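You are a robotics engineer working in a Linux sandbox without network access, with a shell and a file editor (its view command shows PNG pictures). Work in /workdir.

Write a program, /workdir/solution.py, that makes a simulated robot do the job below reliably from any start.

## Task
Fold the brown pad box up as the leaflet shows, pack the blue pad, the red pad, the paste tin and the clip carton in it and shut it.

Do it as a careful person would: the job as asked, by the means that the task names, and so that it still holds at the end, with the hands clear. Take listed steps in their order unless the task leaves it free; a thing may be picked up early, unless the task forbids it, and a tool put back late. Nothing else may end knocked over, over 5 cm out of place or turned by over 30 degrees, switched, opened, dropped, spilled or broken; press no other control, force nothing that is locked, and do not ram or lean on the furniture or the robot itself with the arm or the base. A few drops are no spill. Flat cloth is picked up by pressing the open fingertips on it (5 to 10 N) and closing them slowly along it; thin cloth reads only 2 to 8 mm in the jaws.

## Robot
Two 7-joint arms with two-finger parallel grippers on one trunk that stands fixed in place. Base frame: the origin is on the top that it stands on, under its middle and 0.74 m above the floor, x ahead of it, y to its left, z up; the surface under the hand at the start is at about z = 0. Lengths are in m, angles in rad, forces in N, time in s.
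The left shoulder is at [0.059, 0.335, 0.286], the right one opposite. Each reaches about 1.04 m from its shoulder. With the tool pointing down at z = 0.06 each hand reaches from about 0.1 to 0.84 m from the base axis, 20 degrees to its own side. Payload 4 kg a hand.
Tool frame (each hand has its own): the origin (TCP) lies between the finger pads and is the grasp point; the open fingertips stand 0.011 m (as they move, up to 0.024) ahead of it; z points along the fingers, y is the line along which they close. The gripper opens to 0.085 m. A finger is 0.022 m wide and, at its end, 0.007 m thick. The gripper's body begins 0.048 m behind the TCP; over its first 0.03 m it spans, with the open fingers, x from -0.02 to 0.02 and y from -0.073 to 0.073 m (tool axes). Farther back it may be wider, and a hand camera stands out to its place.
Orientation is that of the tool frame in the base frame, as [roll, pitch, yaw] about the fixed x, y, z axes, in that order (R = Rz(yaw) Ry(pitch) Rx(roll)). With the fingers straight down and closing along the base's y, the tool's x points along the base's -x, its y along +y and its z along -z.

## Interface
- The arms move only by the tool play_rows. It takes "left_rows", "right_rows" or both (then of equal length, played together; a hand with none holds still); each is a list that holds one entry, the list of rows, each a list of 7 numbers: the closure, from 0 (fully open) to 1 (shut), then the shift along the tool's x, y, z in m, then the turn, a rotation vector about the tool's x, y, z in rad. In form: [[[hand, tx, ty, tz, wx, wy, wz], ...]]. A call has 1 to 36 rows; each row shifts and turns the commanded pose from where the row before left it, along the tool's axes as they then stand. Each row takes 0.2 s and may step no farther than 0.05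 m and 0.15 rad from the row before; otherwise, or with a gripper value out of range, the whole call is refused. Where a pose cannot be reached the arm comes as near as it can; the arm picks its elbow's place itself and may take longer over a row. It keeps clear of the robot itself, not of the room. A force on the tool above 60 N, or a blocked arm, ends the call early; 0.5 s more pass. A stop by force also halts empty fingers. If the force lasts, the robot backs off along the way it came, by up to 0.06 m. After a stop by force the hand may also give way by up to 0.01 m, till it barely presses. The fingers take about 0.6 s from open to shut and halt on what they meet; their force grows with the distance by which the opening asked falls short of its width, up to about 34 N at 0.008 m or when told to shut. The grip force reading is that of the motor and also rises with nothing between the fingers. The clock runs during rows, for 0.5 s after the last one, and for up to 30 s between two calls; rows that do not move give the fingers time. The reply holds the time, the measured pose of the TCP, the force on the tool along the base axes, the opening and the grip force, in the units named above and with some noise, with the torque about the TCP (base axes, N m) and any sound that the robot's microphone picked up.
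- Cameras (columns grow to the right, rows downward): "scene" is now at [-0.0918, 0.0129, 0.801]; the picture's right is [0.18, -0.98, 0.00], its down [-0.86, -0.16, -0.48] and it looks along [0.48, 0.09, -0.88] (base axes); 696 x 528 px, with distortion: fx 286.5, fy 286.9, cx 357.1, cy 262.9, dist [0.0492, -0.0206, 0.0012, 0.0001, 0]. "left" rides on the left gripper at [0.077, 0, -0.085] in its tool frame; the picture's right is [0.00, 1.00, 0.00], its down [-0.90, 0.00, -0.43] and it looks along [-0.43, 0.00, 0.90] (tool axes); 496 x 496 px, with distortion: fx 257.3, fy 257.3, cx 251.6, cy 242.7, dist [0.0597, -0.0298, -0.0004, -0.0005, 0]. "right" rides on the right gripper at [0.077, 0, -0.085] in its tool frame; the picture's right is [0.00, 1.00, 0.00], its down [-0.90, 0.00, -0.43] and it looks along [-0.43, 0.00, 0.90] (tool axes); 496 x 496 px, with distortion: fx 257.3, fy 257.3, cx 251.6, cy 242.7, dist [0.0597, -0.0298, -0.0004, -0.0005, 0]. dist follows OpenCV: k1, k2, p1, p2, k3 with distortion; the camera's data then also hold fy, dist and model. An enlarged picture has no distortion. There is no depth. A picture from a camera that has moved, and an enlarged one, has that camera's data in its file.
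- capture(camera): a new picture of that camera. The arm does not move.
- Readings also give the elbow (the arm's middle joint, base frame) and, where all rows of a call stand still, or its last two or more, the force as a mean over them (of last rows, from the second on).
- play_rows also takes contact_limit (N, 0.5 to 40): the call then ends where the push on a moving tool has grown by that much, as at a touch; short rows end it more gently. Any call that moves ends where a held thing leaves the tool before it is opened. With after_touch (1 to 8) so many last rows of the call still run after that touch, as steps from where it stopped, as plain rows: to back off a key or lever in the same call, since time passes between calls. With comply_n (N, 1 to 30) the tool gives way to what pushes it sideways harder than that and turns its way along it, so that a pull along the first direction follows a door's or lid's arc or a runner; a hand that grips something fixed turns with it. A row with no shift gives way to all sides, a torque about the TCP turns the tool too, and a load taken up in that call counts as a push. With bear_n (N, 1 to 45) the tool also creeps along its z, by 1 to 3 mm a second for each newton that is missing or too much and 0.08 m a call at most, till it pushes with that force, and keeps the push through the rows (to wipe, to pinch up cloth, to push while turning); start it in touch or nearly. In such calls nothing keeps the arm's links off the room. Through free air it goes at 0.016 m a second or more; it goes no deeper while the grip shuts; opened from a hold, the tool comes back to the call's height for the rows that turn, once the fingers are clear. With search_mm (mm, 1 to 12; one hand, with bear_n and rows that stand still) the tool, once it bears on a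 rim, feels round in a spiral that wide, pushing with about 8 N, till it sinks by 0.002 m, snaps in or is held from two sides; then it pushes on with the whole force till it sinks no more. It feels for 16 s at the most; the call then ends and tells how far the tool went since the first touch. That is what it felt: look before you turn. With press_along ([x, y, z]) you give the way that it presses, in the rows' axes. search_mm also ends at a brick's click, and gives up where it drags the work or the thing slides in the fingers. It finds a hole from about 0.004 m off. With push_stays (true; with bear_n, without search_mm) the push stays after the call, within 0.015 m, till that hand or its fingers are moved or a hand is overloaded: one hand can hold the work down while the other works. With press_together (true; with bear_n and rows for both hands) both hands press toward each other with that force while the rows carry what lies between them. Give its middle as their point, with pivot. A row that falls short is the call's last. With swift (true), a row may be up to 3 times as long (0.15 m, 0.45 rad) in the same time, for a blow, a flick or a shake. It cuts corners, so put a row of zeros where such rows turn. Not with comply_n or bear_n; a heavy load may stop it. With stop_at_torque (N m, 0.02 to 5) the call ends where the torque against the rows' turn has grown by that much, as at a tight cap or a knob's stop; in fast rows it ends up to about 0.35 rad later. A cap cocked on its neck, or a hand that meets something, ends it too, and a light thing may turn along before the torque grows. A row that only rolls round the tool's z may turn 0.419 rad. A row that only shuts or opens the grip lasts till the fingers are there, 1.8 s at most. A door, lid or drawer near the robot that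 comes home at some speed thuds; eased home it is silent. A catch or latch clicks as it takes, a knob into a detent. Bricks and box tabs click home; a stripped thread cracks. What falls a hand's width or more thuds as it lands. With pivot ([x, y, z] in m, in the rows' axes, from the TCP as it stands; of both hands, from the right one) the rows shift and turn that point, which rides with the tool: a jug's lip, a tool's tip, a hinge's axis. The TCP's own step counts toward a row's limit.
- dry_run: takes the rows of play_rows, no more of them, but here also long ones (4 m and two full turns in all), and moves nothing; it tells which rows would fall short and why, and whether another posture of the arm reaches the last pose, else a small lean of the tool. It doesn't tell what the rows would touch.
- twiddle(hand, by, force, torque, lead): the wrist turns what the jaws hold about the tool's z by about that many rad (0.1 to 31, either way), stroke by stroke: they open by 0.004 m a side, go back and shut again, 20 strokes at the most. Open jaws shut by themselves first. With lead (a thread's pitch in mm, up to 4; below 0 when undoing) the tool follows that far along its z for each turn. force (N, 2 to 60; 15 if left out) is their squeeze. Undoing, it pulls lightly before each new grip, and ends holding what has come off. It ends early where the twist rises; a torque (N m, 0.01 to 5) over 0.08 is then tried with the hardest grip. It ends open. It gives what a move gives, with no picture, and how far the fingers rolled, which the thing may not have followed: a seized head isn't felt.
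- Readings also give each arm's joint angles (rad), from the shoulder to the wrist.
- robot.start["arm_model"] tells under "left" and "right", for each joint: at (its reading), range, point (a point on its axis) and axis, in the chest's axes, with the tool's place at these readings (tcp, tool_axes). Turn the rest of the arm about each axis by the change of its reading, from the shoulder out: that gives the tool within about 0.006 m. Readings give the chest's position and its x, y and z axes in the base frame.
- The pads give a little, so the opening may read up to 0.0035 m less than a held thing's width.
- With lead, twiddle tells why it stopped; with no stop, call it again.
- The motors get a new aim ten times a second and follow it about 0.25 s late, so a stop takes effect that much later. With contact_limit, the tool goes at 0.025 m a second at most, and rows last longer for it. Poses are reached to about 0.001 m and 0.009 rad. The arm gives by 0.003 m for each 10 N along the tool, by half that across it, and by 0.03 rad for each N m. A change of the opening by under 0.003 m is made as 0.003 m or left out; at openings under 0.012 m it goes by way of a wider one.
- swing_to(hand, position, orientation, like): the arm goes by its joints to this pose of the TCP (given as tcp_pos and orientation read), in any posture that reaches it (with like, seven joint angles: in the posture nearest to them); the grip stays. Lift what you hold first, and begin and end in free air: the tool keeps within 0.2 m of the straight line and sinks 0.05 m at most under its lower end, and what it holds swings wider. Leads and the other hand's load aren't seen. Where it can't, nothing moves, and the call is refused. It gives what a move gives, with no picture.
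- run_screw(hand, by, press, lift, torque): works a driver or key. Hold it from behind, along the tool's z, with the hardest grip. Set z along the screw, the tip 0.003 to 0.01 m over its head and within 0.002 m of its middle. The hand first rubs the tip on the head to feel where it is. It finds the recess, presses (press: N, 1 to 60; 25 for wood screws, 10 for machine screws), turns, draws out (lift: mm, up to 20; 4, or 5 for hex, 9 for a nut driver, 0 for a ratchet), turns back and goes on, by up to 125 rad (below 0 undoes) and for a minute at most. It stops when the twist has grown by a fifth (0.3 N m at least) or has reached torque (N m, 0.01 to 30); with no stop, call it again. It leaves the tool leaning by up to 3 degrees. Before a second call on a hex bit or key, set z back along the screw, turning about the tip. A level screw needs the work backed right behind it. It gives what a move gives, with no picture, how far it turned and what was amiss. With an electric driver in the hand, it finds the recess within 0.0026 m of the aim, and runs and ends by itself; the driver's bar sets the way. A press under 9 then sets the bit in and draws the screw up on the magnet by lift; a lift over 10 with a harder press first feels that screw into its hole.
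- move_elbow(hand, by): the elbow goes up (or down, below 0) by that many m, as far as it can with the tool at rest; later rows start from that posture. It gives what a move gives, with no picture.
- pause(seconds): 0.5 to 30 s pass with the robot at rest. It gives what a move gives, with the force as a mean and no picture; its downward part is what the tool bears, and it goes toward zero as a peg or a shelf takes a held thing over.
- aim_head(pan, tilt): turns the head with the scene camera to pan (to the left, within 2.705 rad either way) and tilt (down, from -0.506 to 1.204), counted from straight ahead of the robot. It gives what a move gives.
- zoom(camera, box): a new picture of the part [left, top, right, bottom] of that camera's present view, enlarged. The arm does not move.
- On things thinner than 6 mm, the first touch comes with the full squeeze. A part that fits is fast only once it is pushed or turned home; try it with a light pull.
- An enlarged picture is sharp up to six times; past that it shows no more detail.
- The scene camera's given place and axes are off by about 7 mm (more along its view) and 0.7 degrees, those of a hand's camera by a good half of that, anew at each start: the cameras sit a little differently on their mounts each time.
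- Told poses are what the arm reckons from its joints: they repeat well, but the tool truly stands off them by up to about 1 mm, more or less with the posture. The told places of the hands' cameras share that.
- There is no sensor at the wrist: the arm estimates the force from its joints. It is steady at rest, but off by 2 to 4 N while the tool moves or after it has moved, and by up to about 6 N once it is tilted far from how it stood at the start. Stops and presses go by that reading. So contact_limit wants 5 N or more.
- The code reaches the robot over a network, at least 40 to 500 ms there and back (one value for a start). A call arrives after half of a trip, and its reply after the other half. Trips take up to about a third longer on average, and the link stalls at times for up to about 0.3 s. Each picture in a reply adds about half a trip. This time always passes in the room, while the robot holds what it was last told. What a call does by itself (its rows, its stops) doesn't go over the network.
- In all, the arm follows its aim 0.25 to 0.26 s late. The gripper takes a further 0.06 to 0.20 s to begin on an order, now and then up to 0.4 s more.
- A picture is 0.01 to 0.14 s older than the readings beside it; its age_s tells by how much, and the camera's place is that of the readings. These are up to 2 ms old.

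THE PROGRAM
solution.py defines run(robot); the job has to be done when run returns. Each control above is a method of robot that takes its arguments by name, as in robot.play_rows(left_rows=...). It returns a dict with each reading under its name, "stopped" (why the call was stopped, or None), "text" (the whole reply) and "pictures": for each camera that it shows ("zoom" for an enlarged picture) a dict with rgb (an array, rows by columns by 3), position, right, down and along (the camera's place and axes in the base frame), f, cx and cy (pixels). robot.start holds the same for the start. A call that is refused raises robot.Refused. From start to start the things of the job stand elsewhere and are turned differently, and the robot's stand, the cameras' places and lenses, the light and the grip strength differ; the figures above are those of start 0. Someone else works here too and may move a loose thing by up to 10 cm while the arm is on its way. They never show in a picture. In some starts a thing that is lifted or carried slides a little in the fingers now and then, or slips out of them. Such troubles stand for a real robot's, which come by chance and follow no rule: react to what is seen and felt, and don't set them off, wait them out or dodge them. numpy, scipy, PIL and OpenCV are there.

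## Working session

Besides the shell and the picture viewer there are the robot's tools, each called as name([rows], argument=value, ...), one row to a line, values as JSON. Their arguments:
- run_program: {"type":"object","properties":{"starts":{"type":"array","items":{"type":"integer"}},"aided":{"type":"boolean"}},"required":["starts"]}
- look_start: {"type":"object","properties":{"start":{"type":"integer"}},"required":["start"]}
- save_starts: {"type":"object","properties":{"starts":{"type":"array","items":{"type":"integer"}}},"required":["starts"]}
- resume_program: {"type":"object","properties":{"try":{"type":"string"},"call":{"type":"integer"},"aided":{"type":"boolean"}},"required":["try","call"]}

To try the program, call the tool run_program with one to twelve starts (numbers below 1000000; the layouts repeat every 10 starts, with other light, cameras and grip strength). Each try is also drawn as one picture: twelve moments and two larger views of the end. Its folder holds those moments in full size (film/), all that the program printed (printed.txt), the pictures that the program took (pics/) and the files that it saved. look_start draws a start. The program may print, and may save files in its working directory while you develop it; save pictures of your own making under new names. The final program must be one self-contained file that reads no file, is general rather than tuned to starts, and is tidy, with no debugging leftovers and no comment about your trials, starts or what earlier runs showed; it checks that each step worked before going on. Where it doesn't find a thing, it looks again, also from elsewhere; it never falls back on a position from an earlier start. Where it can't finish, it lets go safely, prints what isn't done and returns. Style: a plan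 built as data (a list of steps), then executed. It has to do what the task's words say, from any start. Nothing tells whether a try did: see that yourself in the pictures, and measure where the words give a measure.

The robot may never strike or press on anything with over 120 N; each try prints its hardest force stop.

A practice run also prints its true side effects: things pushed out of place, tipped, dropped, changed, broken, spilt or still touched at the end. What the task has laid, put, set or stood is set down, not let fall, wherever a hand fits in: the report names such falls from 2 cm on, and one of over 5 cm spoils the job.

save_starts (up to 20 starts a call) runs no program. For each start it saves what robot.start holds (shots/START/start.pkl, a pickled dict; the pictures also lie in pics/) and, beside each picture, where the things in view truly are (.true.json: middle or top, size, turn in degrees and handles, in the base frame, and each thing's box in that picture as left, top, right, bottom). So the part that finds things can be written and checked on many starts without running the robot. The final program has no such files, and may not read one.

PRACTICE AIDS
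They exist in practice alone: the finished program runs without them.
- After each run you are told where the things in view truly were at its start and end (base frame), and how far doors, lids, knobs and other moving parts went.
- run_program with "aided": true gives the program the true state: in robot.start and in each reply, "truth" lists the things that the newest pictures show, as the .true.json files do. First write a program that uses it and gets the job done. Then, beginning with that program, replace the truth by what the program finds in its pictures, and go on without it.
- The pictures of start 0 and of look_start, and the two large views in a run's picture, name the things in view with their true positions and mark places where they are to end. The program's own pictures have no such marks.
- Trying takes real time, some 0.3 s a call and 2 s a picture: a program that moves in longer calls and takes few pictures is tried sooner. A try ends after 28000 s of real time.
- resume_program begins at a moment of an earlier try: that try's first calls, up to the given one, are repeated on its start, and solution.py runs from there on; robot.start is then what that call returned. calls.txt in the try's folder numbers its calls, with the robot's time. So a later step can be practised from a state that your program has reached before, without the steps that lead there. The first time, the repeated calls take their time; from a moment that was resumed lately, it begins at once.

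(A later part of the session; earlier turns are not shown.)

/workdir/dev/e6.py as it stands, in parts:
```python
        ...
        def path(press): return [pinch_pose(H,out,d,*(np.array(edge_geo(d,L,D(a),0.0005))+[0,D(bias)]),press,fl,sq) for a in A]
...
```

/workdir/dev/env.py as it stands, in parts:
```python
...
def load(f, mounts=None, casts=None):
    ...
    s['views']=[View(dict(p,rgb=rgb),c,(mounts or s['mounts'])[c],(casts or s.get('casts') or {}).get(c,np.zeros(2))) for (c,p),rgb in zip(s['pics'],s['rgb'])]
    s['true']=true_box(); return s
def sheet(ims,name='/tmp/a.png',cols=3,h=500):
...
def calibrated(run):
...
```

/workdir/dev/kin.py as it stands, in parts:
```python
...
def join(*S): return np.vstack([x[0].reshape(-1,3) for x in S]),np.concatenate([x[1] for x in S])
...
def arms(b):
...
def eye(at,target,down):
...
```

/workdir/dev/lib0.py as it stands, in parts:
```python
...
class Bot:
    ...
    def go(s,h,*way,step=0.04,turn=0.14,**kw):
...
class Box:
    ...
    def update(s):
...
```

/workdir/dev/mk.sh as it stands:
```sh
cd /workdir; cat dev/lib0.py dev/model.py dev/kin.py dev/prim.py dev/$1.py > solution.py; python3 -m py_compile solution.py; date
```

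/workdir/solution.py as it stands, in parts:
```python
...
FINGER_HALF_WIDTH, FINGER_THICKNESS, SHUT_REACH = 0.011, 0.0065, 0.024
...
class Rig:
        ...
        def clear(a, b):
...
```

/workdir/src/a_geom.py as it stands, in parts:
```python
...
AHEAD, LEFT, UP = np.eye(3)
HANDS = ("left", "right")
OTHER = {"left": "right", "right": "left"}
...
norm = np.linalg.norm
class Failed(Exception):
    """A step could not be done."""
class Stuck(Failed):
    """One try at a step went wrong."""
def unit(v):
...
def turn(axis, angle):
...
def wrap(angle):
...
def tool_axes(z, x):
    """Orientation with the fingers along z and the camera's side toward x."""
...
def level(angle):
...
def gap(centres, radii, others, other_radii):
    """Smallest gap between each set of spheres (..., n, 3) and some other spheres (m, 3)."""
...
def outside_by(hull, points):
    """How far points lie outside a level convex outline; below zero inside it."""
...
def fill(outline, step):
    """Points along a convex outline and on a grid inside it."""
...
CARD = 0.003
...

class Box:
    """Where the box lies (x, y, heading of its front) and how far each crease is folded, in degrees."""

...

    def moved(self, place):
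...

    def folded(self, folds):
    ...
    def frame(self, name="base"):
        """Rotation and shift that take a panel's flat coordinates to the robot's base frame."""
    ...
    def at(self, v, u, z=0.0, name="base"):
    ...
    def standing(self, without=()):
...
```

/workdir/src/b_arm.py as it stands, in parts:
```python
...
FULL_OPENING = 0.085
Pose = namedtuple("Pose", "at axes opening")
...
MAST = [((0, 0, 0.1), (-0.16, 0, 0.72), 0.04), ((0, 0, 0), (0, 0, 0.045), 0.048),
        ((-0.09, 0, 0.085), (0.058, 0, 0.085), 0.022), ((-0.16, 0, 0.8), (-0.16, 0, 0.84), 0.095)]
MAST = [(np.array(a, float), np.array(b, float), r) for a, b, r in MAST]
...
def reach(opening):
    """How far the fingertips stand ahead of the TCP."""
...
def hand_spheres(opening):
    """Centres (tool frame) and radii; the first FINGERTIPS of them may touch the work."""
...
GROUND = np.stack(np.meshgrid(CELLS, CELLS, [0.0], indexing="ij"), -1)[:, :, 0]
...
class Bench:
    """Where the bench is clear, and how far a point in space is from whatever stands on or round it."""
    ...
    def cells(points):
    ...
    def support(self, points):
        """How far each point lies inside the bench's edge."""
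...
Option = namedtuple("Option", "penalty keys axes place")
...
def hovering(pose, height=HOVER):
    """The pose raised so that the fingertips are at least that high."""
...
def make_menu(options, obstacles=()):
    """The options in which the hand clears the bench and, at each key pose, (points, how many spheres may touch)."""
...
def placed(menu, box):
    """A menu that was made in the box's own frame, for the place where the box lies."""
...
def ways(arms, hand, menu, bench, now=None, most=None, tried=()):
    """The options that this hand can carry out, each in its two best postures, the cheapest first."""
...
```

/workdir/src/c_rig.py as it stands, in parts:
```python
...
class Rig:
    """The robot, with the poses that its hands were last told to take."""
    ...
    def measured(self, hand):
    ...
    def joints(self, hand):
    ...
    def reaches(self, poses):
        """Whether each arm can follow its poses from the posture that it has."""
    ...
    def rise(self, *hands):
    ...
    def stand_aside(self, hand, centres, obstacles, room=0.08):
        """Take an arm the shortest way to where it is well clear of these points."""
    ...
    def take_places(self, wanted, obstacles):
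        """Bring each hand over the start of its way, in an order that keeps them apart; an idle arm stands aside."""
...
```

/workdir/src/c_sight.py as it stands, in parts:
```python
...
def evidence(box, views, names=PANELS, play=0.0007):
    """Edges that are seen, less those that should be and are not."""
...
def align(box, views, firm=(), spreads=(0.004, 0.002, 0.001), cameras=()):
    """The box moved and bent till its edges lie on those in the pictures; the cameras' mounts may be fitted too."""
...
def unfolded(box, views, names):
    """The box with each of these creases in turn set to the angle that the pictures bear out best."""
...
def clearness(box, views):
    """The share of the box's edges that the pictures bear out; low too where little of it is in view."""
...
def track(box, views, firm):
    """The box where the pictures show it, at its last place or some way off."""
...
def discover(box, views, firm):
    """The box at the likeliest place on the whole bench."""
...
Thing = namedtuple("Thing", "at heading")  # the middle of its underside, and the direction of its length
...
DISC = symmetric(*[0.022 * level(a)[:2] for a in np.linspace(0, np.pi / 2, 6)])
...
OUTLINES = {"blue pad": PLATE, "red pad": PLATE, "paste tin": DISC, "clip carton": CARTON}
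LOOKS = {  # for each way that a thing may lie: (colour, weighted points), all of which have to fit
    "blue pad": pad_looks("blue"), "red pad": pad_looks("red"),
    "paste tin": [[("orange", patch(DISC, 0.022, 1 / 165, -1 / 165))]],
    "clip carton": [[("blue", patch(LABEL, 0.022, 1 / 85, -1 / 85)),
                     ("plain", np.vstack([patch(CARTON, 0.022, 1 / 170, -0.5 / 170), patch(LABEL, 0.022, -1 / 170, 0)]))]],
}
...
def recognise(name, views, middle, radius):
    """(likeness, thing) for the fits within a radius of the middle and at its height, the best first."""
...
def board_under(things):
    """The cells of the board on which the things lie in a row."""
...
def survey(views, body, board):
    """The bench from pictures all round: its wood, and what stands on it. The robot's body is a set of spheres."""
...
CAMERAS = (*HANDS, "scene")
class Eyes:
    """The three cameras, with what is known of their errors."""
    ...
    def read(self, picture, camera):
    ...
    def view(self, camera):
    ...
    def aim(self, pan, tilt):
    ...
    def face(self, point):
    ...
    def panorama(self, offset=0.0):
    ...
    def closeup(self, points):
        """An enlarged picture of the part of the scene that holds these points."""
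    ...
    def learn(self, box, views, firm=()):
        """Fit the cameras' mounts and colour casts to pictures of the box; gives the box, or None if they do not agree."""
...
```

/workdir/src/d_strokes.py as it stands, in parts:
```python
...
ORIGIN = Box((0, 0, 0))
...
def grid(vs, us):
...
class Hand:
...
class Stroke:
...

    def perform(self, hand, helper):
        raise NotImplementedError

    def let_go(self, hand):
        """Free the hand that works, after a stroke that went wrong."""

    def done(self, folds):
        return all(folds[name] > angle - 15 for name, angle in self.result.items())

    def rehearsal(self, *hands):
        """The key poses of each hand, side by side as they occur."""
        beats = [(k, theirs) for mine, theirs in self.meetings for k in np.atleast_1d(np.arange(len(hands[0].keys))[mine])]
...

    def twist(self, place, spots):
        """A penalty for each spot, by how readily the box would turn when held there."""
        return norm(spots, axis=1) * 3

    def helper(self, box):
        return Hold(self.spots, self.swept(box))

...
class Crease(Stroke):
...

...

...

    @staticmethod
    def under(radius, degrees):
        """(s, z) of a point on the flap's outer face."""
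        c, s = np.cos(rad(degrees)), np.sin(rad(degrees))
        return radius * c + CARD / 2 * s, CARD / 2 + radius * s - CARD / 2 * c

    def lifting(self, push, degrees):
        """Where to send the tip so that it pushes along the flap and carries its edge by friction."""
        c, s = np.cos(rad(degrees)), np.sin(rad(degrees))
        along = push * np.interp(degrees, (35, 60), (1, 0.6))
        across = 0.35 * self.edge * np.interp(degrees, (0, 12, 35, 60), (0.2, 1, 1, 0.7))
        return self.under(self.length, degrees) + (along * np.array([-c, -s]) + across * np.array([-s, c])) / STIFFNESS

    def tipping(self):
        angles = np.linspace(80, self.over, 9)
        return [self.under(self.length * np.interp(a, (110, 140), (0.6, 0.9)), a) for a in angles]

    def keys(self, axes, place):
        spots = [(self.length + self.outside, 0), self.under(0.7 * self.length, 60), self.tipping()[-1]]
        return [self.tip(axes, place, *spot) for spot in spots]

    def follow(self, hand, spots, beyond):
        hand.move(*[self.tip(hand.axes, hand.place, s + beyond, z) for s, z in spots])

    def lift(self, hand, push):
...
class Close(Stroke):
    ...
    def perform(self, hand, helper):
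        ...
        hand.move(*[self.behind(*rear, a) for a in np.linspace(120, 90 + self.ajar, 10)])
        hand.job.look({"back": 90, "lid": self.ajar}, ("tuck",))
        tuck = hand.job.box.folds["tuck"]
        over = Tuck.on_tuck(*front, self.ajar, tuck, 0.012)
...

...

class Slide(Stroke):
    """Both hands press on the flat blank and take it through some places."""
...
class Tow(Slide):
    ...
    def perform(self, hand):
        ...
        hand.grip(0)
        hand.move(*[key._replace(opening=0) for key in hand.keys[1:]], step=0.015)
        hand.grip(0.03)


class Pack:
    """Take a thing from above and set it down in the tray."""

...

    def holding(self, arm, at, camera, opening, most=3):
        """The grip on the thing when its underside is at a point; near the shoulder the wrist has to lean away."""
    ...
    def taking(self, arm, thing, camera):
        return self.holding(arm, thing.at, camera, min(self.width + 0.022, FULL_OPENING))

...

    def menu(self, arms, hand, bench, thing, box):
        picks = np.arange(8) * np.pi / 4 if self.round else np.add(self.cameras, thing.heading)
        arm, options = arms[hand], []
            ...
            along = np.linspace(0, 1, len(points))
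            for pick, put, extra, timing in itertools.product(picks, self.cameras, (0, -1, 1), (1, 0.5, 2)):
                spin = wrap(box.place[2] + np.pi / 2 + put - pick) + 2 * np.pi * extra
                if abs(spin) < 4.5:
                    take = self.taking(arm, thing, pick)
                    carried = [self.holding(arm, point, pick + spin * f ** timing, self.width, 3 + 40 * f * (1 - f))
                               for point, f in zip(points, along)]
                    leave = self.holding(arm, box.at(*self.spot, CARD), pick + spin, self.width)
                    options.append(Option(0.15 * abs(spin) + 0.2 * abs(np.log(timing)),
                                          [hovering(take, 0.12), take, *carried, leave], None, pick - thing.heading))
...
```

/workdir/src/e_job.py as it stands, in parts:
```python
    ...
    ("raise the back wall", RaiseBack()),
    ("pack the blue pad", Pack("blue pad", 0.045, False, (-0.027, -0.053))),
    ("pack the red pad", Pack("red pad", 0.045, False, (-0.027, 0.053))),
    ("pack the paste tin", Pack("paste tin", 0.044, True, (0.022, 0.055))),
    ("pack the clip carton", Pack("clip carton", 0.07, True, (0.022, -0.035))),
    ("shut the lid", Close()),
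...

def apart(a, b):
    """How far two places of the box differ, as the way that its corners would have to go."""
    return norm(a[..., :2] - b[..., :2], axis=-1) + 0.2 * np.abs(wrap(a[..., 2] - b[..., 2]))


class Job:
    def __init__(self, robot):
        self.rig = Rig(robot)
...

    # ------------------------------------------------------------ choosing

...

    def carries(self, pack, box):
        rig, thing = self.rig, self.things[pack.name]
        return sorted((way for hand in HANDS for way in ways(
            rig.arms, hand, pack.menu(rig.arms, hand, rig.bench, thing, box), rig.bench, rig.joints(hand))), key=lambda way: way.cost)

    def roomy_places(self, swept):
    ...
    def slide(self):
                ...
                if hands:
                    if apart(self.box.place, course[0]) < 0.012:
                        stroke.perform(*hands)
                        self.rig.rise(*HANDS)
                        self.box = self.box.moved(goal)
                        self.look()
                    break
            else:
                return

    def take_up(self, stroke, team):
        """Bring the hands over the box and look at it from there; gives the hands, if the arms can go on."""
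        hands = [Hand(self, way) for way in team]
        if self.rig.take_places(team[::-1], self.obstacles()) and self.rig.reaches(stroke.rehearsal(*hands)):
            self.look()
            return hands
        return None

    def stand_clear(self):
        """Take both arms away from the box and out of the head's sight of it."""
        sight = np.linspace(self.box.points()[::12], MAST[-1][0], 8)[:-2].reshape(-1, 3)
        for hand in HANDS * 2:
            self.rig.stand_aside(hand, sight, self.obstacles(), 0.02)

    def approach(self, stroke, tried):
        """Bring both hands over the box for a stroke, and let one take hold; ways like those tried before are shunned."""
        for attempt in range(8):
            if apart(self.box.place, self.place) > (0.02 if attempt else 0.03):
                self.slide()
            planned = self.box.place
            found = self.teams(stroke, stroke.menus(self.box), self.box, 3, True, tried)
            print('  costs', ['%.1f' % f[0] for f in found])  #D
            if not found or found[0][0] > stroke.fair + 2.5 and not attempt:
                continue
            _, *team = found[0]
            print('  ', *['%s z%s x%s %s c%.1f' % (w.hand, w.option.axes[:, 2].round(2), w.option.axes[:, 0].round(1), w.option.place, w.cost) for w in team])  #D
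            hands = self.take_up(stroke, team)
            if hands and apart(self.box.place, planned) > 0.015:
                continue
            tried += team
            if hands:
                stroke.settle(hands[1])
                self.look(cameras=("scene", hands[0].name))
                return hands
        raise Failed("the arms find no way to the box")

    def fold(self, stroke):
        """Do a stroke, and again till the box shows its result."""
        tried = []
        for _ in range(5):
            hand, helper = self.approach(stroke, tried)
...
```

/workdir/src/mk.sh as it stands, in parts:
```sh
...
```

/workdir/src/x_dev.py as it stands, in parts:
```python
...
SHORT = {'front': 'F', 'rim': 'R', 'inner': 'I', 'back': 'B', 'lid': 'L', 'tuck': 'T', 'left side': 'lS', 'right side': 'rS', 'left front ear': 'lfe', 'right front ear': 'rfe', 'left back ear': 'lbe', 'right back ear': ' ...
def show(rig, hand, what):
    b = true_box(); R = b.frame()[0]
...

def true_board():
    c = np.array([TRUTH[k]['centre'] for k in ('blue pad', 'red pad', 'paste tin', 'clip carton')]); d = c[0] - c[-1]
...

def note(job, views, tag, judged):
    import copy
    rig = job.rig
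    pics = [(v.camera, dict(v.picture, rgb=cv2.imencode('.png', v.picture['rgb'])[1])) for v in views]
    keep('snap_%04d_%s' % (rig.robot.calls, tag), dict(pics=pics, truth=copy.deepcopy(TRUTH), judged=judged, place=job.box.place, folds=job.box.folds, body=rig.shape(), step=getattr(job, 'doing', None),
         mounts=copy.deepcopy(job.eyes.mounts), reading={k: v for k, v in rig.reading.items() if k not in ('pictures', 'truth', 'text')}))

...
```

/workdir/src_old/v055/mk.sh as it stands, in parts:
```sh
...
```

View /tmp/a.png

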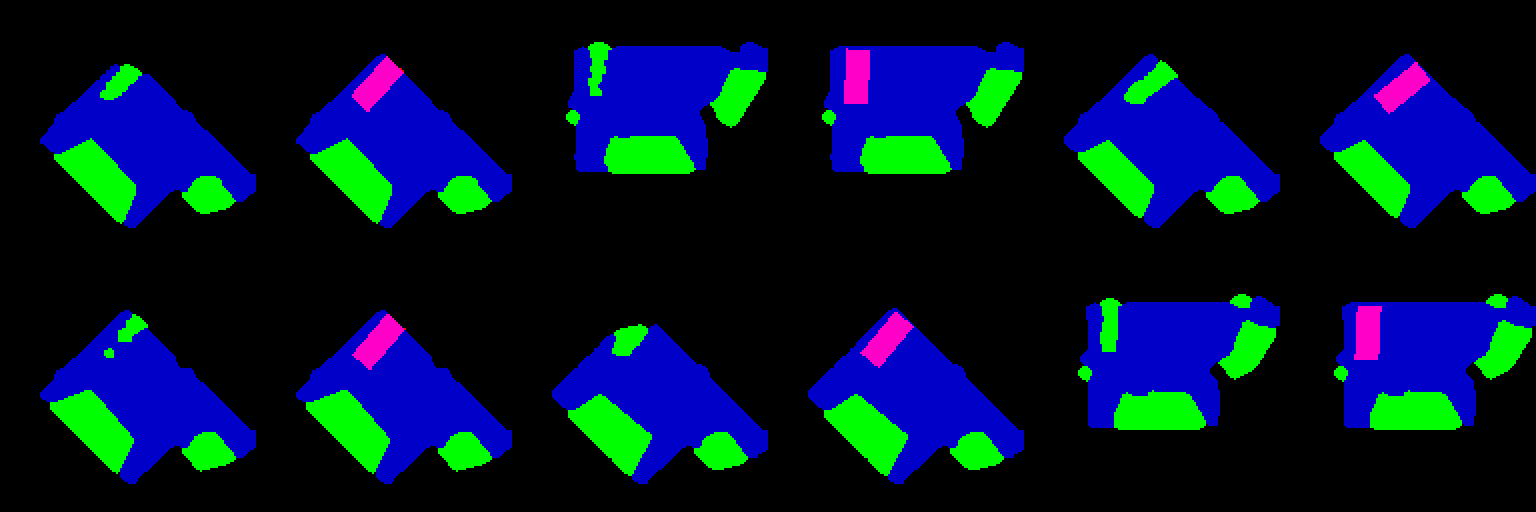

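```bash
cd /workdir && python3 - <<'E'
p='src/d_strokes.py'; s=open(p).read()

s=s.replace('''        hand.job.look({"back": 90, "lid": self.ajar}, ("tuck",))
''','''        hand.job.glance([{"back": 90, "lid": self.ajar}], ("tuck",))
''')
s=s.replace('''    def let_go(self, hand):
        hand.grip(FULL_OPENING)
''','''    def let_go(self, hand):
        hand.grip(FULL_OPENING)

    def done(self, folds):
        return folds["front"] > 80 and folds["rim"] + folds["inner"] > 160
''')
s=s.replace('''    def twist(self, place, spots):
        return 20 * np.abs(spots - place)
''','''    def twist(self, place, spots):
        return 20 * np.abs(spots - place)

    def done(self, folds):
        return folds["back"] > 80 and folds["lid"] > 85 and min(folds["left wing"], folds["right wing"]) > 60
''')
s=s.replace('''        hand.move(*[key._replace(opening=0) for key in hand.keys[1:]], step=0.015)
        hand.grip(0.03)
''','''        hand.move(*[key._replace(opening=0) for key in hand.keys[1:]], step=0.015)
        self.let_go(hand)

    def let_go(self, hand):
        hand.grip(0.03)
''')
a=s.index('class Pack:'); b=s.index('    def holding(self, arm, at')
s=s[:a]+'''TRAY = np.array([[-0.066, -0.1135], [0.053, 0.1135]])  # (v, u) of the floor on which the lid's flaps do not come down


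def footprint(name, thing):
    """Points on and in the outline of a thing's underside."""
    outline = OUTLINES[name]
    flat = fill(outline.points[outline.vertices], 0.006)
    flat = flat[outside_by(outline, flat) < 1e-4]
    return flat @ turn(UP, thing.heading)[:, :2].T + thing.at


class Pack:
    """Take a thing from above and set it down in the tray, with its length across the tray."""

    fair, result = 2.0, {}

    def __init__(self, name, width, lengthwise, spot):
        self.name, self.width, self.lengthwise = name, width, lengthwise
        self.usual = self.spot = np.array(spot)
        self.cameras = (np.pi / 2, -np.pi / 2) if lengthwise else (0, np.pi)
        self.round = OUTLINES[name] is DISC

    def swept(self, box):
        return box.standing()

    def menus(self, box):
        return None

    def done(self, box, things, packed):
        """Whether the thing lies in the tray, and on none of those that were packed before."""
        points = footprint(self.name, things[self.name])
        local = box.local(points)[:, :2]
        overlaps = [outside_by(OUTLINES[name], (points - things[name].at) @ turn(UP, things[name].heading)).min() for name in packed]
        return (local > TRAY[0]).all() and (local < TRAY[1]).all() and min(overlaps, default=0) > -0.006

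    def choose_spot(self, box, things, packed):
        """Of the spots with room for the thing and the fingers, take the one nearest to the usual."""
        closing, across = (LEFT, AHEAD) if self.lengthwise else (AHEAD, LEFT)
        fingers = [s * (self.width / 2 + 0.012) * closing + t * across for s in (1, -1) for t in (-0.011, 0, 0.011)]
        knuckles = [s * (self.width / 2 + 0.034) * closing for s in (1, -1)]
        shape = np.vstack([footprint(self.name, Thing(np.zeros(3), np.pi / 2))[::2], fingers])
        spots = self.usual + np.array(grid(np.arange(-22, 23) * 0.004, np.arange(-40, 41) * 0.004))
        points = spots[:, None] + shape[:, :2]
        room = np.min([(points - TRAY[0]).min((1, 2)), (TRAY[1] - points).min((1, 2)),
                       (TRAY[1] + 0.009 - np.abs(spots[:, None] + np.array(knuckles)[:, :2] + [0.1, 0]) + [0.1, 0]).min((1, 2))], 0)
        spots, points, room = spots[room > 0], points[room > 0], room[room > 0]
        for name in packed:
            thing = things[name]
            local = (points @ np.eye(2, 3) - box.local(thing.at)) @ turn(UP, thing.heading - box.place[2])
            room = np.minimum(room, outside_by(OUTLINES[name], local).min(1))
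        if room.max() < 0.001:
            raise Failed("there is no room for it in the tray")
        self.spot = spots[np.argmin(norm(spots - self.usual, axis=1) + 40 * np.maximum(0.004 - room, 0))]

'''+s[b:]
s=s.replace("min(self.width + 0.022, FULL_OPENING))","min(self.width + 0.018, FULL_OPENING))")
s=s.replace('''            for pick, put, extra, timing in itertools.product(picks, self.cameras, (0, -1, 1), (1, 0.5, 2)):
                spin = wrap(box.place[2] + np.pi / 2 + put - pick) + 2 * np.pi * extra
                if abs(spin) < 4.5:
                    take = self.taking(arm, thing, pick)
''','''            for pick, put, extra, timing in itertools.product(picks, self.cameras, (0, -1, 1), (1, 0.5, 2)):
                spin = wrap(box.place[2] + np.pi / 2 + put - pick) + 2 * np.pi * extra
                if abs(spin) < 4.5:
                    take = self.taking(arm, thing, pick)
                    fingers = hand_spheres(take.opening)[0][:2] @ take.axes.T + take.at
                    crowding = 150 * max(0.014 - gap(fingers * [1, 1, 0], 0, neighbours * [1, 1, 0], 0), 0)
''')
s=s.replace("options.append(Option(0.15 * abs(spin) + 0.2 * abs(np.log(timing)),","options.append(Option(crowding + 0.15 * abs(spin) + 0.2 * abs(np.log(timing)),")
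s=s.replace('''    def menu(self, arms, hand, bench, thing, box):
''','''    def menu(self, arms, hand, bench, things, box):
        thing = things[self.name]
        neighbours = np.vstack([footprint(name, other) for name, other in things.items() if name != self.name])
''')
s+='''
    def camera(self, hand, thing):
        """The heading of the hand's camera for a grip on the thing, next to the one that it has."""
        now = np.arctan2(*hand.rig.aim[hand.name].axes[1::-1, 0])
        return now if self.round else now + wrap(2 * (thing.heading + self.cameras[0] - now)) / 2

    def take(self, hand, thing):
        """Feel for the surface beside the thing, centre the fingers on it and grip it."""
        rig, name, arm = hand.rig, hand.name, hand.rig.arms[hand.name]
        above = self.taking(arm, thing._replace(at=np.append(thing.at[:2], 0.036)), self.camera(hand, thing))
        rig.move(name, hovering(above, 0.08), above, step=0.02)
        rig.shift(name, -UP * 0.05, step=0.003, contact_limit=8)
        floor = rig.measured(name).at[2] - reach(above.opening)
        print('   floor %.4f' % floor, end=' '); show(rig, name, 'touch')  #D
        floor = float(np.clip(floor, 0, None))
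        if floor > 0.024:
            raise Stuck("the fingers met something on the way down")
        rig.shift(name, UP * 0.004)
        thing = hand.job.sighting(self.name, [hand.job.eyes.view(name)], np.append(thing.at[:2], floor), 0.02)
        if thing is None:
            raise Stuck(f"the {self.name} is not between the fingers")
        rig.move(name, self.taking(arm, thing, self.camera(hand, thing)), step=0.004)
        hand.grip(0)
        show(rig, name, 'grip')  #D
        if abs(hand.opening() - self.width) > 0.012:
            raise Stuck(f"the fingers did not get hold of the {self.name}")

    def carry(self, hand, *poses, **options):
        """Tells whether the hand went all the way; the thing is looked for under the hand if it has slipped out."""
        rig = hand.rig
        ended = rig.move(hand.name, *[pose._replace(opening=0) for pose in poses], carrying=True, **options)
        hand.job.things[self.name] = self.underside(hand)
        if hand.opening() < self.width - 0.012 or "held thing" in (rig.reading["stopped"] or ""):
            raise Stuck(f"the {self.name} slipped out of the fingers")
        return ended

    def underside(self, hand):
        """Where the thing is if it sits in the middle of the grip."""
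        pose = hand.rig.measured(hand.name)
        return Thing(pose.at + pose.axes[:, 2] * (reach(self.width) + 0.002), np.arctan2(*pose.axes[1::-1, 0]) - self.cameras[0])

    def put(self, hand, limit):
        """See how the thing sits in the fingers, and lower it till it rests on its spot."""
        job, leave = hand.job, hand.keys[-1]
        job.glance(cameras=("scene", hand.name))
        meant = self.underside(hand)
        seen = job.sighting(self.name, job.views[-1:], meant.at, 0.025) or meant
        askew = 0 if self.round else np.clip(wrap(2 * (seen.heading - meant.heading)) / 2, -0.1, 0.1)
        camera = np.arctan2(*leave.axes[1::-1, 0])
        camera += wrap(2 * (job.box.place[2] + np.pi / 2 + self.cameras[0] - camera)) / 2 - askew
        print('   in hand', (seen.at - meant.at) @ hand.rig.aim[hand.name].axes * 1e3, '%.1f' % np.rad2deg(askew))  #D
        above, below = (self.holding(hand.rig.arms[hand.name], job.box.at(*self.spot, z) + meant.at - seen.at, camera, 0) for z in (0.052, -0.001))
        self.carry(hand, above, step=0.01)
        self.carry(hand, below, step=0.003, contact_limit=limit)
        show(hand.rig, hand.name, 'down %.4f' % self.underside(hand).at[2])  #D
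        if self.underside(hand).at[2] < CARD + 0.013:
            return True
        self.carry(hand, above, step=0.01)
        return False

    def perform(self, hand, thing):
        self.take(hand, thing)
        if not (self.carry(hand, *hand.keys[2:-1], step=0.02) and any(self.put(hand, limit) for limit in (8, 11, 14))):
            raise Stuck(f"the {self.name} met something on its way")
        hand.grip(self.width + 0.008)

    def let_go(self, hand):
        """Set down whatever is still between the fingers."""
        if hand.rig.aim[hand.name].opening == 0 and hand.opening() > 0.012:
            hand.rig.shift(hand.name, -UP * max(self.underside(hand).at[2], 0.002), step=0.003, contact_limit=8, carrying=True)
            hand.grip(min(hand.opening() + 0.008, FULL_OPENING))
'''
open(p,'w').write(s)

p='src/e_job.py'; s=open(p).read()
a=s.index('class Job:'); b=s.index('    # ------------------------------------------------------------ choosing')
s=s[:a]+'''def around(point, radius):
    return point + radius * np.array([AHEAD, LEFT, -AHEAD, -LEFT])


class Job:
    """What is known of the box and the things, and how each kind of step is done and checked."""

    def __init__(self, robot):
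        self.rig = Rig(robot)
        self.eyes = Eyes(self.rig)
        self.box, self.firm, self.views = ORIGIN, {}, []
        self.things, self.packed = {}, []
        self.places, self.place = {}, None

    # ------------------------------------------------------------ looking

    def glance(self, guesses=({},), loose=(), cameras=CAMERAS):
        """Follow the box from where the arms stand, from each guess at its folds; the loose creases may stand anyhow.

        Gives the fits that the pictures bear out about as well as the best, or none if they do not show the box clearly."""
        boxes = [self.box.folded(guess) for guess in guesses]
        views = self.views = self.eyes.look(np.vstack([box.points() for box in boxes]), cameras)
        note(self, views, 'look', loose)  #D
        fits = [track(box, views, self.firm) for box in boxes]
        if loose:
            fits = [align(unfolded(fit, views, loose), views, self.firm) for fit in fits]
        scores = [evidence(fit, views) for fit in fits]
        best = fits[np.argmax(scores)]
        check(self, best, views, loose, fits, scores)  #D
        if clearness(best, views) < 0.55:
            return []
        self.box = best
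        return [fit for fit, score in zip(fits, scores) if score > max(scores) - 15]

    def look(self, guesses=({},), loose=()):
        """Find the box: where it was, then with the arms out of the way, then anywhere on the bench."""
        for attempt in range(4):
            if attempt:
                self.stand_clear(room=0.06 * attempt)
            if attempt > 1:
                self.box = discover(self.box, self.eyes.panorama(0.4 * (attempt - 2)), self.firm)
            if self.glance(guesses, loose):
                return
        raise Failed("the box is not to be seen")

    def sighting(self, name, views, middle, radius, least=0.55):
        """The thing where the pictures show it on the bench, within a radius of the middle and at its height; or None."""
        found = [(score, thing) for score, thing in recognise(name, views, middle, radius) if self.rig.bench.support(thing.at) > -0.1]
        check_thing(self, name, views, found, middle, radius)  #D
        return found[0][1] if found and found[0][0] > least else None

    def spot(self, name, views, middle, radius):
        """The same for a thing that may lie on the board or lower."""
        thing = self.sighting(name, views, np.append(middle[:2], 0.007), radius, 0.45)
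        if thing is None:
            return None
        floor = 0.012 if self.rig.bench.board[Bench.cells(thing.at)[:2]] or not self.rig.bench.board.any() else 0.002
        return self.sighting(name, views + [self.eyes.closeup(around(thing.at, 0.07))], np.append(thing.at[:2], floor), 0.03)

    def seek(self, name, hands=()):
        """Find a thing: near where it was, then with the arms out of the way, then anywhere on the bench."""
        last = self.things[name].at
        for attempt in range(4):
            if attempt:
                self.stand_clear(last, 0.06 * attempt)
            if attempt > 1:
                thing = self.spot(name, self.eyes.panorama(0.4 * (attempt - 2)), np.zeros(3), 0.65)
                self.eyes.face(self.box.at(-0.05, 0))
            else:
                thing = self.spot(name, self.eyes.look(around(last, 0.13), (*hands, "scene")), last, 0.15 + 0.05 * attempt)
            if thing:
                self.things[name] = thing
                return
        raise Failed(f"the {name} is not to be seen")

    def look_round(self):
        """Find the box, the things and the clear part of the bench; the arms go out of the way if one is not seen."""
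        rig, eyes = self.rig, self.eyes
        for attempt, offset in enumerate((0, 0.4, -0.3)):
            if attempt:
                self.stand_clear(0.3 * AHEAD, 0.1 * attempt)
            views = eyes.panorama(offset)
            note(self, views, 'round', ())  #D
            box = eyes.learn(discover(ORIGIN, views, self.firm), views)
            views = [eyes.read(view.picture, "scene") for view in views]
            rig.bench = survey(views, rig.shape(), np.zeros(GROUND.shape[:2], bool))
            self.things = {name: self.spot(name, views, np.zeros(3), 0.65) for name in LOOKS}
            self.box = box or ORIGIN
            if box and all(self.things.values()) and self.glance(cameras=("scene",)):
                rig.bench = survey(views, rig.shape(), board_under(self.things.values()))
                return
        raise Failed("the box or one of the things is not to be seen")

    def calibrate(self, hands):
        """Look at the flat blank from two opposite sides, which shows how the cameras sit on their mounts."""
        rig = self.rig
        menu = make_menu([Option(6 * norm(np.add(spot, (0.03, 0))), [Pose([*spot, 0.2] + 0.03 * level(a), tool_axes(-UP, level(a)), 0.0)], None, a)
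                          for spot in grid((-0.1, -0.03, 0.04, 0.1), (-0.07, 0, 0.07)) for a in np.arange(12) * np.pi / 6])

        def cost(couple):
            a, b = couple
            return a.cost + b.cost + 2 * np.cos(a.option.place - b.option.place) + 0.1 * np.abs(a.joints - b.joints).max()

        for _ in range(3):
            views = []
            for hand in hands:
                found = ways(rig.arms, hand, placed(menu, self.box), rig.bench, rig.joints(hand))
                for way in min(itertools.combinations(found[:150], 2), key=cost, default=()):
                    if rig.take_places([way], self.obstacles()):
                        views.append(self.eyes.view(hand))
            self.stand_clear()
            views += self.eyes.look(self.box.points(), ("scene",))
            note(self, views, 'calib', ())  #D
            box = self.eyes.learn(self.box, views)
            if box:
                self.box = box
                check(self, box, views)  #D
                return
            self.look()
        raise Failed("the cameras do not agree on where the box lies")

    def obstacles(self):
        return self.box.standing()

'''+s[b:]
s=s.replace('''        rig, thing = self.rig, self.things[pack.name]
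        return sorted((way for hand in HANDS for way in ways(
            rig.arms, hand, pack.menu(rig.arms, hand, rig.bench, thing, box), rig.bench, rig.joints(hand))), key=lambda way: way.cost)
''','''        """The ways to take a thing to the tray, the cheapest first."""
        rig, found = self.rig, []
        for hand in HANDS:
            found += ways(rig.arms, hand, pack.menu(rig.arms, hand, rig.bench, self.things, box), rig.bench, rig.joints(hand), tried=tried)
        return sorted(found, key=lambda way: way.cost)
''').replace("def carries(self, pack, box):","def carries(self, pack, box, tried=()):")
s=s.replace('''                    if apart(self.box.place, course[0]) < 0.012:
                        stroke.perform(*hands)
                        self.rig.rise(*HANDS)
                        self.box = self.box.moved(goal)
                        self.look()
                    break
''','''                    if apart(self.box.place, course[0]) < 0.012:
                        if self.attempt(stroke, *hands):
                            self.box = self.box.moved(goal)
                        self.look()
                    break
''')
a=s.index('    def take_up(self')
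s=s[:a]+'''    def take_up(self, stroke, team):
        """Bring the hands over the box and look at it from there; gives the hands, if the arms can go on."""
        hands = [Hand(self, way) for way in team]
        if self.rig.take_places(team[::-1], self.obstacles()) and self.rig.reaches(stroke.rehearsal(*hands)):
            if self.glance():
                return hands
            self.look()
        return None

    def attempt(self, step, hand, *others):
        """Go through a step and lift the hands; tells whether nothing got in its way."""
        try:
            step.perform(hand, *others)
            return True
        except Stuck as trouble:
            print(f"  {trouble}")
            step.let_go(hand)
            return False
        finally:
            self.rig.rise(hand.name, OTHER[hand.name])

    def stand_clear(self, point=None, room=0.02):
        """Take both arms away from the box, or from a point, and out of the head's sight of it."""
        points = self.box.points()[::12] if point is None else around(point * [1, 1, 0], 0.06)
        sight = np.linspace(points, MAST[-1][0], 8)[:-2].reshape(-1, 3)
        for hand in HANDS * 2:
            self.rig.stand_aside(hand, sight, self.obstacles(), room)

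    def approach(self, stroke, tried):
        """Bring both hands over the box for a stroke, and let one take hold; ways like those tried before are shunned."""
        for attempt in range(8):
            if apart(self.box.place, self.place) > (0.02 if attempt else 0.03):
                self.slide()
            planned = self.box.place
            found = self.teams(stroke, stroke.menus(self.box), self.box, 3, True, tried)
            print('  costs', ['%.1f' % f[0] for f in found])  #D
            if not found or found[0][0] > stroke.fair + 2.5 and not attempt:
                continue
            _, *team = found[0]
            print('  ', *['%s z%s x%s %s c%.1f' % (w.hand, w.option.axes[:, 2].round(2), w.option.axes[:, 0].round(1), w.option.place, w.cost) for w in team])  #D
            hands = self.take_up(stroke, team)
            if apart(self.box.place, planned) > 0.015:
                continue
            tried += team
            if hands and stroke.settle(hands[1]):
                self.glance(cameras=("scene", hands[0].name))
                if apart(self.box.place, planned) < 0.025:
                    return hands
            self.rig.rise(*HANDS)
        raise Failed("the arms find no way to the box")

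    def fold(self, stroke):
        """Do a stroke, and again till the box shows its result."""
        tried = []
        for _ in range(5):
            hands = self.approach(stroke, tried)
            guesses = [self.box.folds, {**self.box.folds, **stroke.result}]
            self.attempt(stroke, *hands)
            if len({stroke.done(fit.folds) for fit in self.glance(guesses, stroke.moving)}) != 1:
                self.stand_clear()
                self.look(guesses, stroke.moving)
            show(self.rig, hands[0].name, 'REST')  #D
            if stroke.done(self.box.folds):
                self.box = self.box.folded(stroke.locks)
                self.firm.update(stroke.locks)
                return
            print('   AGAIN')  #D
        raise Failed("the card does not stay as it should")

    def fetch(self, pack, tried):
        """Bring a hand over a thing and look at it from there; gives the hand, if the thing is still where it was."""
        rig, planned = self.rig, self.things[pack.name]
        pack.choose_spot(self.box, self.things, self.packed)
        for way in self.carries(pack, self.box, tried)[:6]:
            print('  ', way.hand, '%.1f' % way.cost, pack.spot)  #D
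            if rig.take_places([way], self.obstacles()) and rig.reaches({way.hand: way.option.keys[1:]}):
                place = self.box.place
                self.glance(cameras=("scene", way.hand))
                thing = self.sighting(pack.name, self.views[-1:], planned.at, 0.025)
                if thing and apart(self.box.place, place) < 0.015 and (pack.round or np.cos(2 * (thing.heading - planned.heading)) > 0.8):
                    self.things[pack.name] = thing
                    tried.append(way)
                    return Hand(self, way)
                return None
            tried.append(way)
        self.place = self.box.place + np.append(0.05 * unit(self.box.at(0, 0) - planned.at)[:2], 0)
        return None

    def pack(self, pack):
        """Take a thing to the tray, and again till it is seen to lie there."""
        tried, hands = [], ()
        for _ in range(10):
            if apart(self.box.place, self.place) > 0.03:
                self.slide()
            self.seek(pack.name, hands)
            if pack.done(self.box, self.things, self.packed):
                self.packed.append(pack.name)
                return
            hand = self.fetch(pack, tried)
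            if hand:
                self.attempt(pack, hand, self.things[pack.name])
                hands = (hand.name,)
            self.look()
        raise Failed("it does not come to lie in the tray")

    def prepare(self):
        """Find everything, and bring the blank to where there is room to fold it."""
        self.look_round()
        self.eyes.face(self.box.at(-0.05, 0))
        self.calibrate(("left",))
        steps = [step for _, step in PLAN]
        self.places = dict(zip(steps, self.choose_places(steps)))
        self.place = self.places[steps[0]]
        self.eyes.face(Box(self.place).at(-0.05, 0))
        self.slide()
        self.calibrate(HANDS)

    def do(self, step):
        self.place = self.places[step]
        (self.fold if isinstance(step, Stroke) else self.pack)(step)
'''
open(p,'w').write(s)
E
grep -n "settle" src/d_strokes.py
```

```text
122:    def settle(self, helper):
471:    def settle(self, helper):
575:            self.settle(one)
```

```bash
cd /workdir && python3 - <<'E'
import re
p='src/a_geom.py'; s=open(p).read()
s=s.replace('''class Box:
''','''def apart(a, b):
    """How far two places of the box differ, as the way that its corners would have to go."""
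    return norm(a[..., :2] - b[..., :2], axis=-1) + 0.2 * np.abs(wrap(a[..., 2] - b[..., 2]))


class Box:
''')
open(p,'w').write(s)

p='src/d_strokes.py'; s=open(p).read()
a=s.index('class Slide(Stroke)')
head,tail=s[:a],s[a:]
head=head.replace('def perform(self, hand, helper):','def work(self, hand, helper):')
head=head.replace('''    def work(self, hand, helper):
        raise NotImplementedError
''','''    def perform(self, hand, helper):
        place = hand.job.box.place
        self.settle(helper)
        hand.job.glance(cameras=("scene", hand.name))
        if apart(hand.job.box.place, place) > 0.015:
            raise Stuck("the box has moved")
        self.work(hand, helper)

    def work(self, hand, helper):
        raise NotImplementedError
''')
s=head+tail
a=s.index('    def done(self, box, things, packed):'); b=s.index('    def holding(self, arm, at')
s=s[:a]+'''    @staticmethod
    def room(points, packed):
        """How far sets of points keep inside the tray's floor and from the things on it, all in the box's own frame."""
        gaps = [(points[..., :2] - TRAY[0]).min(-1), (TRAY[1] - points[..., :2]).min(-1)]
        gaps += [outside_by(OUTLINES[name], (points - thing.at) @ turn(UP, thing.heading)) for name, thing in packed.items()]
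        return np.min(gaps, (0, -1))

    def done(self, thing, packed):
        return self.room(footprint(self.name, thing), packed) > -0.002

    def choose_spot(self, packed):
        """Of the spots with room for the thing and the fingers, take the one nearest to the usual."""
        closing, across = (LEFT, AHEAD) if self.lengthwise else (AHEAD, LEFT)
        fingers = [s * (self.width / 2 + 0.011) * closing + t * FINGER_HALF_WIDTH * across for s, t in grid((1, -1), (-1, 0, 1))]
        shape = np.vstack([footprint(self.name, Thing(np.zeros(3), np.pi / 2)), fingers])
        spots = self.usual + np.array(grid(np.arange(-24, 25) * 0.003, np.arange(-48, 49) * 0.003))
        knuckles = np.column_stack([spots[:, 0], np.abs(spots[:, 1])]) + (self.width / 2 + 0.03) * closing[:2]
        spots = spots[(knuckles < TRAY[1]).all(1)]
        room = self.room(spots[:, None] @ np.eye(2, 3) + shape, packed)
        if room.max() < 0.001:
            raise Failed("there is no room for it in the tray")
        self.spot = spots[np.argmin(norm(spots - self.usual, axis=1) + 40 * np.maximum(0.004 - room, 0))]

'''+s[b:]
s=s.replace('''    def menu(self, arms, hand, bench, things, box):
        thing = things[self.name]
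        neighbours = np.vstack([footprint(name, other) for name, other in things.items() if name != self.name])
''','''    def menu(self, arms, hand, bench, things, box):
        thing = things[self.name]
        neighbours = np.vstack([footprint(name, other) for name, other in things.items() if name != self.name]) * [1, 1, 0]
''').replace("gap(fingers * [1, 1, 0], 0, neighbours * [1, 1, 0], 0)","gap(fingers * [1, 1, 0], 0, neighbours, 0)")
s=s.replace('''class Pack:
''','''def in_box(box, thing):
    return Thing(box.local(thing.at), thing.heading - box.place[2])


def on_bench(box, thing):
    return Thing(box.at(*thing.at), thing.heading + box.place[2])


class Pack:
''')
open(p,'w').write(s)

p='src/e_job.py'; s=open(p).read()
s=s.replace('''def apart(a, b):
    """How far two places of the box differ, as the way that its corners would have to go."""
    return norm(a[..., :2] - b[..., :2], axis=-1) + 0.2 * np.abs(wrap(a[..., 2] - b[..., 2]))


''','')
s=s.replace("(-0.027, -0.053)","(-0.028, -0.054)").replace("(-0.027, 0.053)","(-0.028, 0.054)").replace("(0.022, 0.055)","(0.0235, 0.055)").replace("(0.022, -0.035)","(0.0235, -0.035)")
s=s.replace("self.things, self.packed = {}, []","self.things, self.packed = {}, {}")
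s=s.replace('''                self.box = discover(self.box, self.eyes.panorama(0.4 * (attempt - 2)), self.firm)
''','''                self.box = discover(self.box, self.eyes.panorama(0.4 * (attempt - 2)), self.firm)
                self.face_box()
''')
s=s.replace('''    def look(self, guesses''','''    def face_box(self):
        self.eyes.face(self.box.at(-0.05, 0))

    def look(self, guesses''')
s=s.replace("                self.eyes.face(self.box.at(-0.05, 0))\n","                self.face_box()\n")
s=s.replace("def seek(self, name, hands=()):","def seek(self, name):").replace('(*hands, "scene")','CAMERAS')
s=s.replace('''        for _ in range(3):
            views = []
''','''        for _ in range(3):
            self.face_box()
            views = []
''')
s=s.replace("        self.eyes.face(self.box.at(-0.05, 0))\n        self.calibrate","        self.calibrate").replace("        self.eyes.face(Box(self.place).at(-0.05, 0))\n","")
s=s.replace('''            tried += team
            if hands and stroke.settle(hands[1]):
                self.glance(cameras=("scene", hands[0].name))
                if apart(self.box.place, planned) < 0.025:
                    return hands
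            self.rig.rise(*HANDS)
''','''            tried += team
            if hands:
                return hands
''').replace("Bring both hands over the box for a stroke, and let one take hold; ways","Bring both hands over the box for a stroke; ways")
a=s.index('    def fetch(self'); b=s.index('    def prepare(self')
s=s[:a]+'''    def fetch(self, pack, tried):
        """Bring a hand over a thing and look at it from there; gives the hand, if nothing has been moved meanwhile."""
        rig, place, planned = self.rig, self.box.place, self.things[pack.name]
        pack.choose_spot(self.packed)
        for way in self.carries(pack, self.box, tried)[:6]:
            print('  ', way.hand, '%.1f' % way.cost, pack.spot)  #D
            tried.append(way)
            if rig.take_places([way], self.obstacles()) and rig.reaches({way.hand: way.option.keys[1:]}):
                self.glance(cameras=("scene", way.hand))
                thing = self.sighting(pack.name, self.views[-1:], planned.at, 0.02)
                if not thing or apart(self.box.place, place) > 0.015 or np.cos(2 * (thing.heading - planned.heading)) < 0.8 and not pack.round:
                    return None
                self.things[pack.name] = thing
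                return Hand(self, way)
        self.place = self.box.place + np.append(0.05 * unit(self.box.at(0, 0) - planned.at)[:2], 0)
        return None

    def pack(self, pack):
        """Take a thing to the tray, and again till it is seen to lie there; the box makes way if no hand can get at it."""
        tried = []
        for _ in range(10):
            self.things.update({name: on_bench(self.box, thing) for name, thing in self.packed.items()})
            self.packed.pop(pack.name, None)
            self.seek(pack.name)
            thing = in_box(self.box, self.things[pack.name])
            if pack.done(thing, self.packed):
                print('   packed', thing.at, '%.0f' % np.rad2deg(thing.heading))  #D
                self.packed[pack.name] = thing
                return
            if apart(self.box.place, self.place) > 0.03:
                self.slide()
            hand = self.fetch(pack, tried)
            if hand:
                self.attempt(pack, hand, self.things[pack.name])
            self.look()
        raise Failed(f"the {pack.name} does not come to lie in the tray")

'''+s[b:]
s=s.replace('''        self.place = self.places[step]
        (self.fold if isinstance(step, Stroke) else self.pack)(step)
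''','''        """Do a step of the plan; the things are looked at once more before the lid hides them."""
        self.place = self.places[step]
        if isinstance(step, Close):
            for pack in [other for other in self.places if isinstance(other, Pack)]:
                self.pack(pack)
        (self.fold if isinstance(step, Stroke) else self.pack)(step)
''')
open(p,'w').write(s)

p='src/x_dev.py'; s=open(p).read()
a=s.index('def show('); b=s.index('def true_board')
s=s[:a]+'''JOB = []
def fs(b): return ' '.join('%s%.0f' % (s, b.folds[k]) for k, s in SHORT.items() if abs(b.folds[k]) > 1 and k not in MUTE)
def show(rig, hand, what):
    b = true_box() if TRUTH else JOB[0].box; R = b.frame()[0]
    print('  %-7s' % what, fs(b) if TRUTH or what in ('REST', 'END') else '', '| lag', np.round(rig.lag(hand) @ R * 1e3).astype(int), 'F', np.round(rig.force(hand) @ R).astype(int),
          'w%.0f' % (rig.measured(hand).opening * 1e3), '| %.3f %.3f %.0f' % (*b.place[:2], np.rad2deg(b.place[2])), '#%d %.0fs' % (rig.robot.calls, rig.robot.t))
def err(b, t):
    d = t.local(b.at(0, 0)); return np.array([d[0] * 1e3, d[1] * 1e3, np.rad2deg(wrap(b.place[2] - t.place[2]))]).round(1)
def check(job, best, views, loose=(), fits=(), scores=()):
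    c = clearness(best, views); e = err(best, true_box()) if TRUTH else np.zeros(3); KNOWN.update(best.folds)
    if loose or c < 0.6 or norm(e[:2]) > 2 or abs(e[2]) > 0.8 or apart(best.place, job.box.place) > 0.012:
        print('   SEE %.2f' % c, 'err', e, 'moved %.3f' % apart(best.place, job.box.place), *['| %s %.0f' % ([round(f.folds[k]) for k in loose], s) for f, s in zip(fits, scores) if loose], '#%d' % job.rig.robot.calls)
def check_thing(job, name, views, found, middle, radius):
    note(job, views, 'thing', (name, middle, radius))
    t = true_things().get(name)
    print('   THING', name[:4], 'r%.2f' % radius, ['%.2f' % a for a, _ in found[:3]], *([((found[0][1].at - t.at) * 1e3).round(0), '%.0f' % np.rad2deg(wrap(2 * (found[0][1].heading - t.heading)) / 2)] if t and found else [found[0][1].at] if found else []), '#%d' % job.rig.robot.calls)

'''+s[b:]
s=s.replace("mounts=copy.deepcopy(job.eyes.mounts),","mounts=copy.deepcopy(job.eyes.mounts), casts=dict(job.eyes.casts), firm=dict(job.firm), state=state_of(job),")
s=s.replace('''    pics = [(v.camera, dict(v.picture, rgb=cv2.imencode('.png', v.picture['rgb'])[1])) for v in views]
''','''    pics = [(v.camera, dict(v.picture, rgb=cv2.imencode('.png', v.picture['rgb'])[1])) for v in views]
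''')
s=s.replace('def note(job,','''def state_of(job):
    return dict(things={k: t and (t.at.tolist(), float(t.heading)) for k, t in job.things.items()}, packed={k: (t.at.tolist(), float(t.heading)) for k, t in job.packed.items()},
                places=[p.tolist() for p in job.places.values()], bench=job.rig.bench and (job.rig.bench.wood, job.rig.bench.things, job.rig.bench.board))
def note(job,''')
open(p,'w').write(s)
p='dev/env.py'; s=open(p).read()
s=re.sub(r"def err\(.*\n","",s); s=re.sub(r"def fs\(.*\n","",s)
s=s.replace("s['true']=true_box(); return s","s['true']=true_box() if TRUTH else None; s['box']=Box(s['place'],s['folds']); return s")
open(p,'w').write(s)
E
cat > src/m1.py <<'E'
def run_(robot):
    robot = Spy(robot)
    job = Job(robot); JOB.append(job)
    job.prepare()
    for k, (name, step) in enumerate(PLAN):
        print('==', k, name, '#%d' % robot.calls); job.doing = k
        job.do(step)
        MUTE.update(p for p in getattr(step, 'result', ()) if 'wing' in p or k == 8)
        if k == 8: MUTE.update(('left back ear', 'right back ear'))
    job.stand_clear()
    job.look(); MUTE.clear(); show(job.rig, 'left', 'END')
E
sh src/mk.sh m1; python3 -m pyflakes solution.py 2>/dev/null | head; cat > /tmp/w5.py <<'E'
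import sys; sys.path.insert(0,'/workdir/dev')
from env import *
packed={}
for _,p in PLAN:
    if isinstance(p,Pack):
        t0=time.time(); p.choose_spot(packed); print(p.name,p.spot,p.done(Thing(np.append(p.spot,0),np.pi/2),packed),time.time()-t0); packed[p.name]=Thing(np.append(p.spot,0),np.pi/2)
for run in ('052_start13','052_start16','052_start15'):
    m,casts=calibrated(run)
    for f in sorted(glob.glob(f'/workdir/runs/{run}/snap_*look.pkl')):
        s=pickle.load(open(f,'rb'))
        if s['judged']==('tuck',) and s['step']==18:
            s=load(f,m,casts); t=s['true']; V=s['views']; g=t.folded({'back':90,'lid':62,'tuck':46}).moved(t.place+[0.003,0.002,0.01])
            b=align(unfolded(track(g,V,Pinch.locks),V,('tuck',)),V,Pinch.locks); print(run,fs(t),'\n   ',fs(b),err(b,t),clearness(b,V))
E
OMP_NUM_THREADS=1 python3 /tmp/w5.py
```

```text
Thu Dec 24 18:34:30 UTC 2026Traceback (most recent call last):
  File "/tmp/w5.py", line 6, in <module>
    t0=time.time(); p.choose_spot(packed); print(p.name,p.spot,p.done(Thing(np.append(p.spot,0),np.pi/2),packed),time.time()-t0); packed[p.name]=Thing(np.append(p.spot,0),np.pi/2)
                    ~~~~~~~~~~~~~^^^^^^^^
  File "<string>", line 1812, in choose_spot
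KeyError: 1
```

```bash
cd /workdir && sed -i '/^TRAY = {/d' src/x_dev.py && sh src/mk.sh m1 && OMP_NUM_THREADS=1 python3 /tmp/w5.py; python3 - <<'E'
import ast,collections
t=ast.parse(open('/workdir/solution.py').read())
c=collections.Counter()
for n in t.body:
    if isinstance(n,(ast.FunctionDef,ast.ClassDef)): c[n.name]+=1
    if isinstance(n,ast.Assign):
        for x in n.targets:
            for y in ast.walk(x):
                if isinstance(y,ast.Name): c[y.id]+=1
print([k for k,v in c.items() if v>1])
E
```

```text
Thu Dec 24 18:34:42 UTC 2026
blue pad [-0.028 -0.054] True 0.0806577205657959
red pad [-0.028  0.054] True 0.22068166732788086
paste tin [0.024 0.055] True 0.0796043872833252
clip carton [ 0.024 -0.035] True 0.09035992622375488
052_start13 F89 R81 I98 B91 L61 T46 lS89 rS89 lfe90 rfe90 lbe82 rbe90 lW95 rW96 
    F89 R81 I98 B92 L58 T8 lS89 rS89 lfe90 rfe90 lbe86 rbe89 lW96 rW96 [-0.6 -0.5  0.2] 0.6617232483877498
052_start16 F89 R81 I98 B91 L61 T45 lS89 rS89 lfe90 rfe90 lbe90 rbe81 lW96 rW97 
    F89 R81 I98 B89 L63 T43 lS89 rS89 lfe90 rfe90 lbe89 rbe82 lW97 rW96 [ 1.8 -0.3 -0.1] 0.6073424498596792
052_start15 F89 R81 I98 B91 L61 T47 lS89 rS90 lfe90 rfe90 lbe82 rbe90 lW96 rW91 
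    F89 R81 I98 B92 L60 T2 lS89 rS90 lfe90 rfe90 lbe85 rbe90 lW96 rW90 [-1.7  0.1  0.3] 0.6978837997126865
['MAST']
```

```bash
cd /workdir && sed -i 's/hand.job.glance(\[{"back": 90, "lid": self.ajar}\], ("tuck",))/hand.job.glance([{"back": 90, "lid": self.ajar}])/' src/d_strokes.py && sh src/mk.sh m1
```

```text
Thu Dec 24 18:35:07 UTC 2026
```

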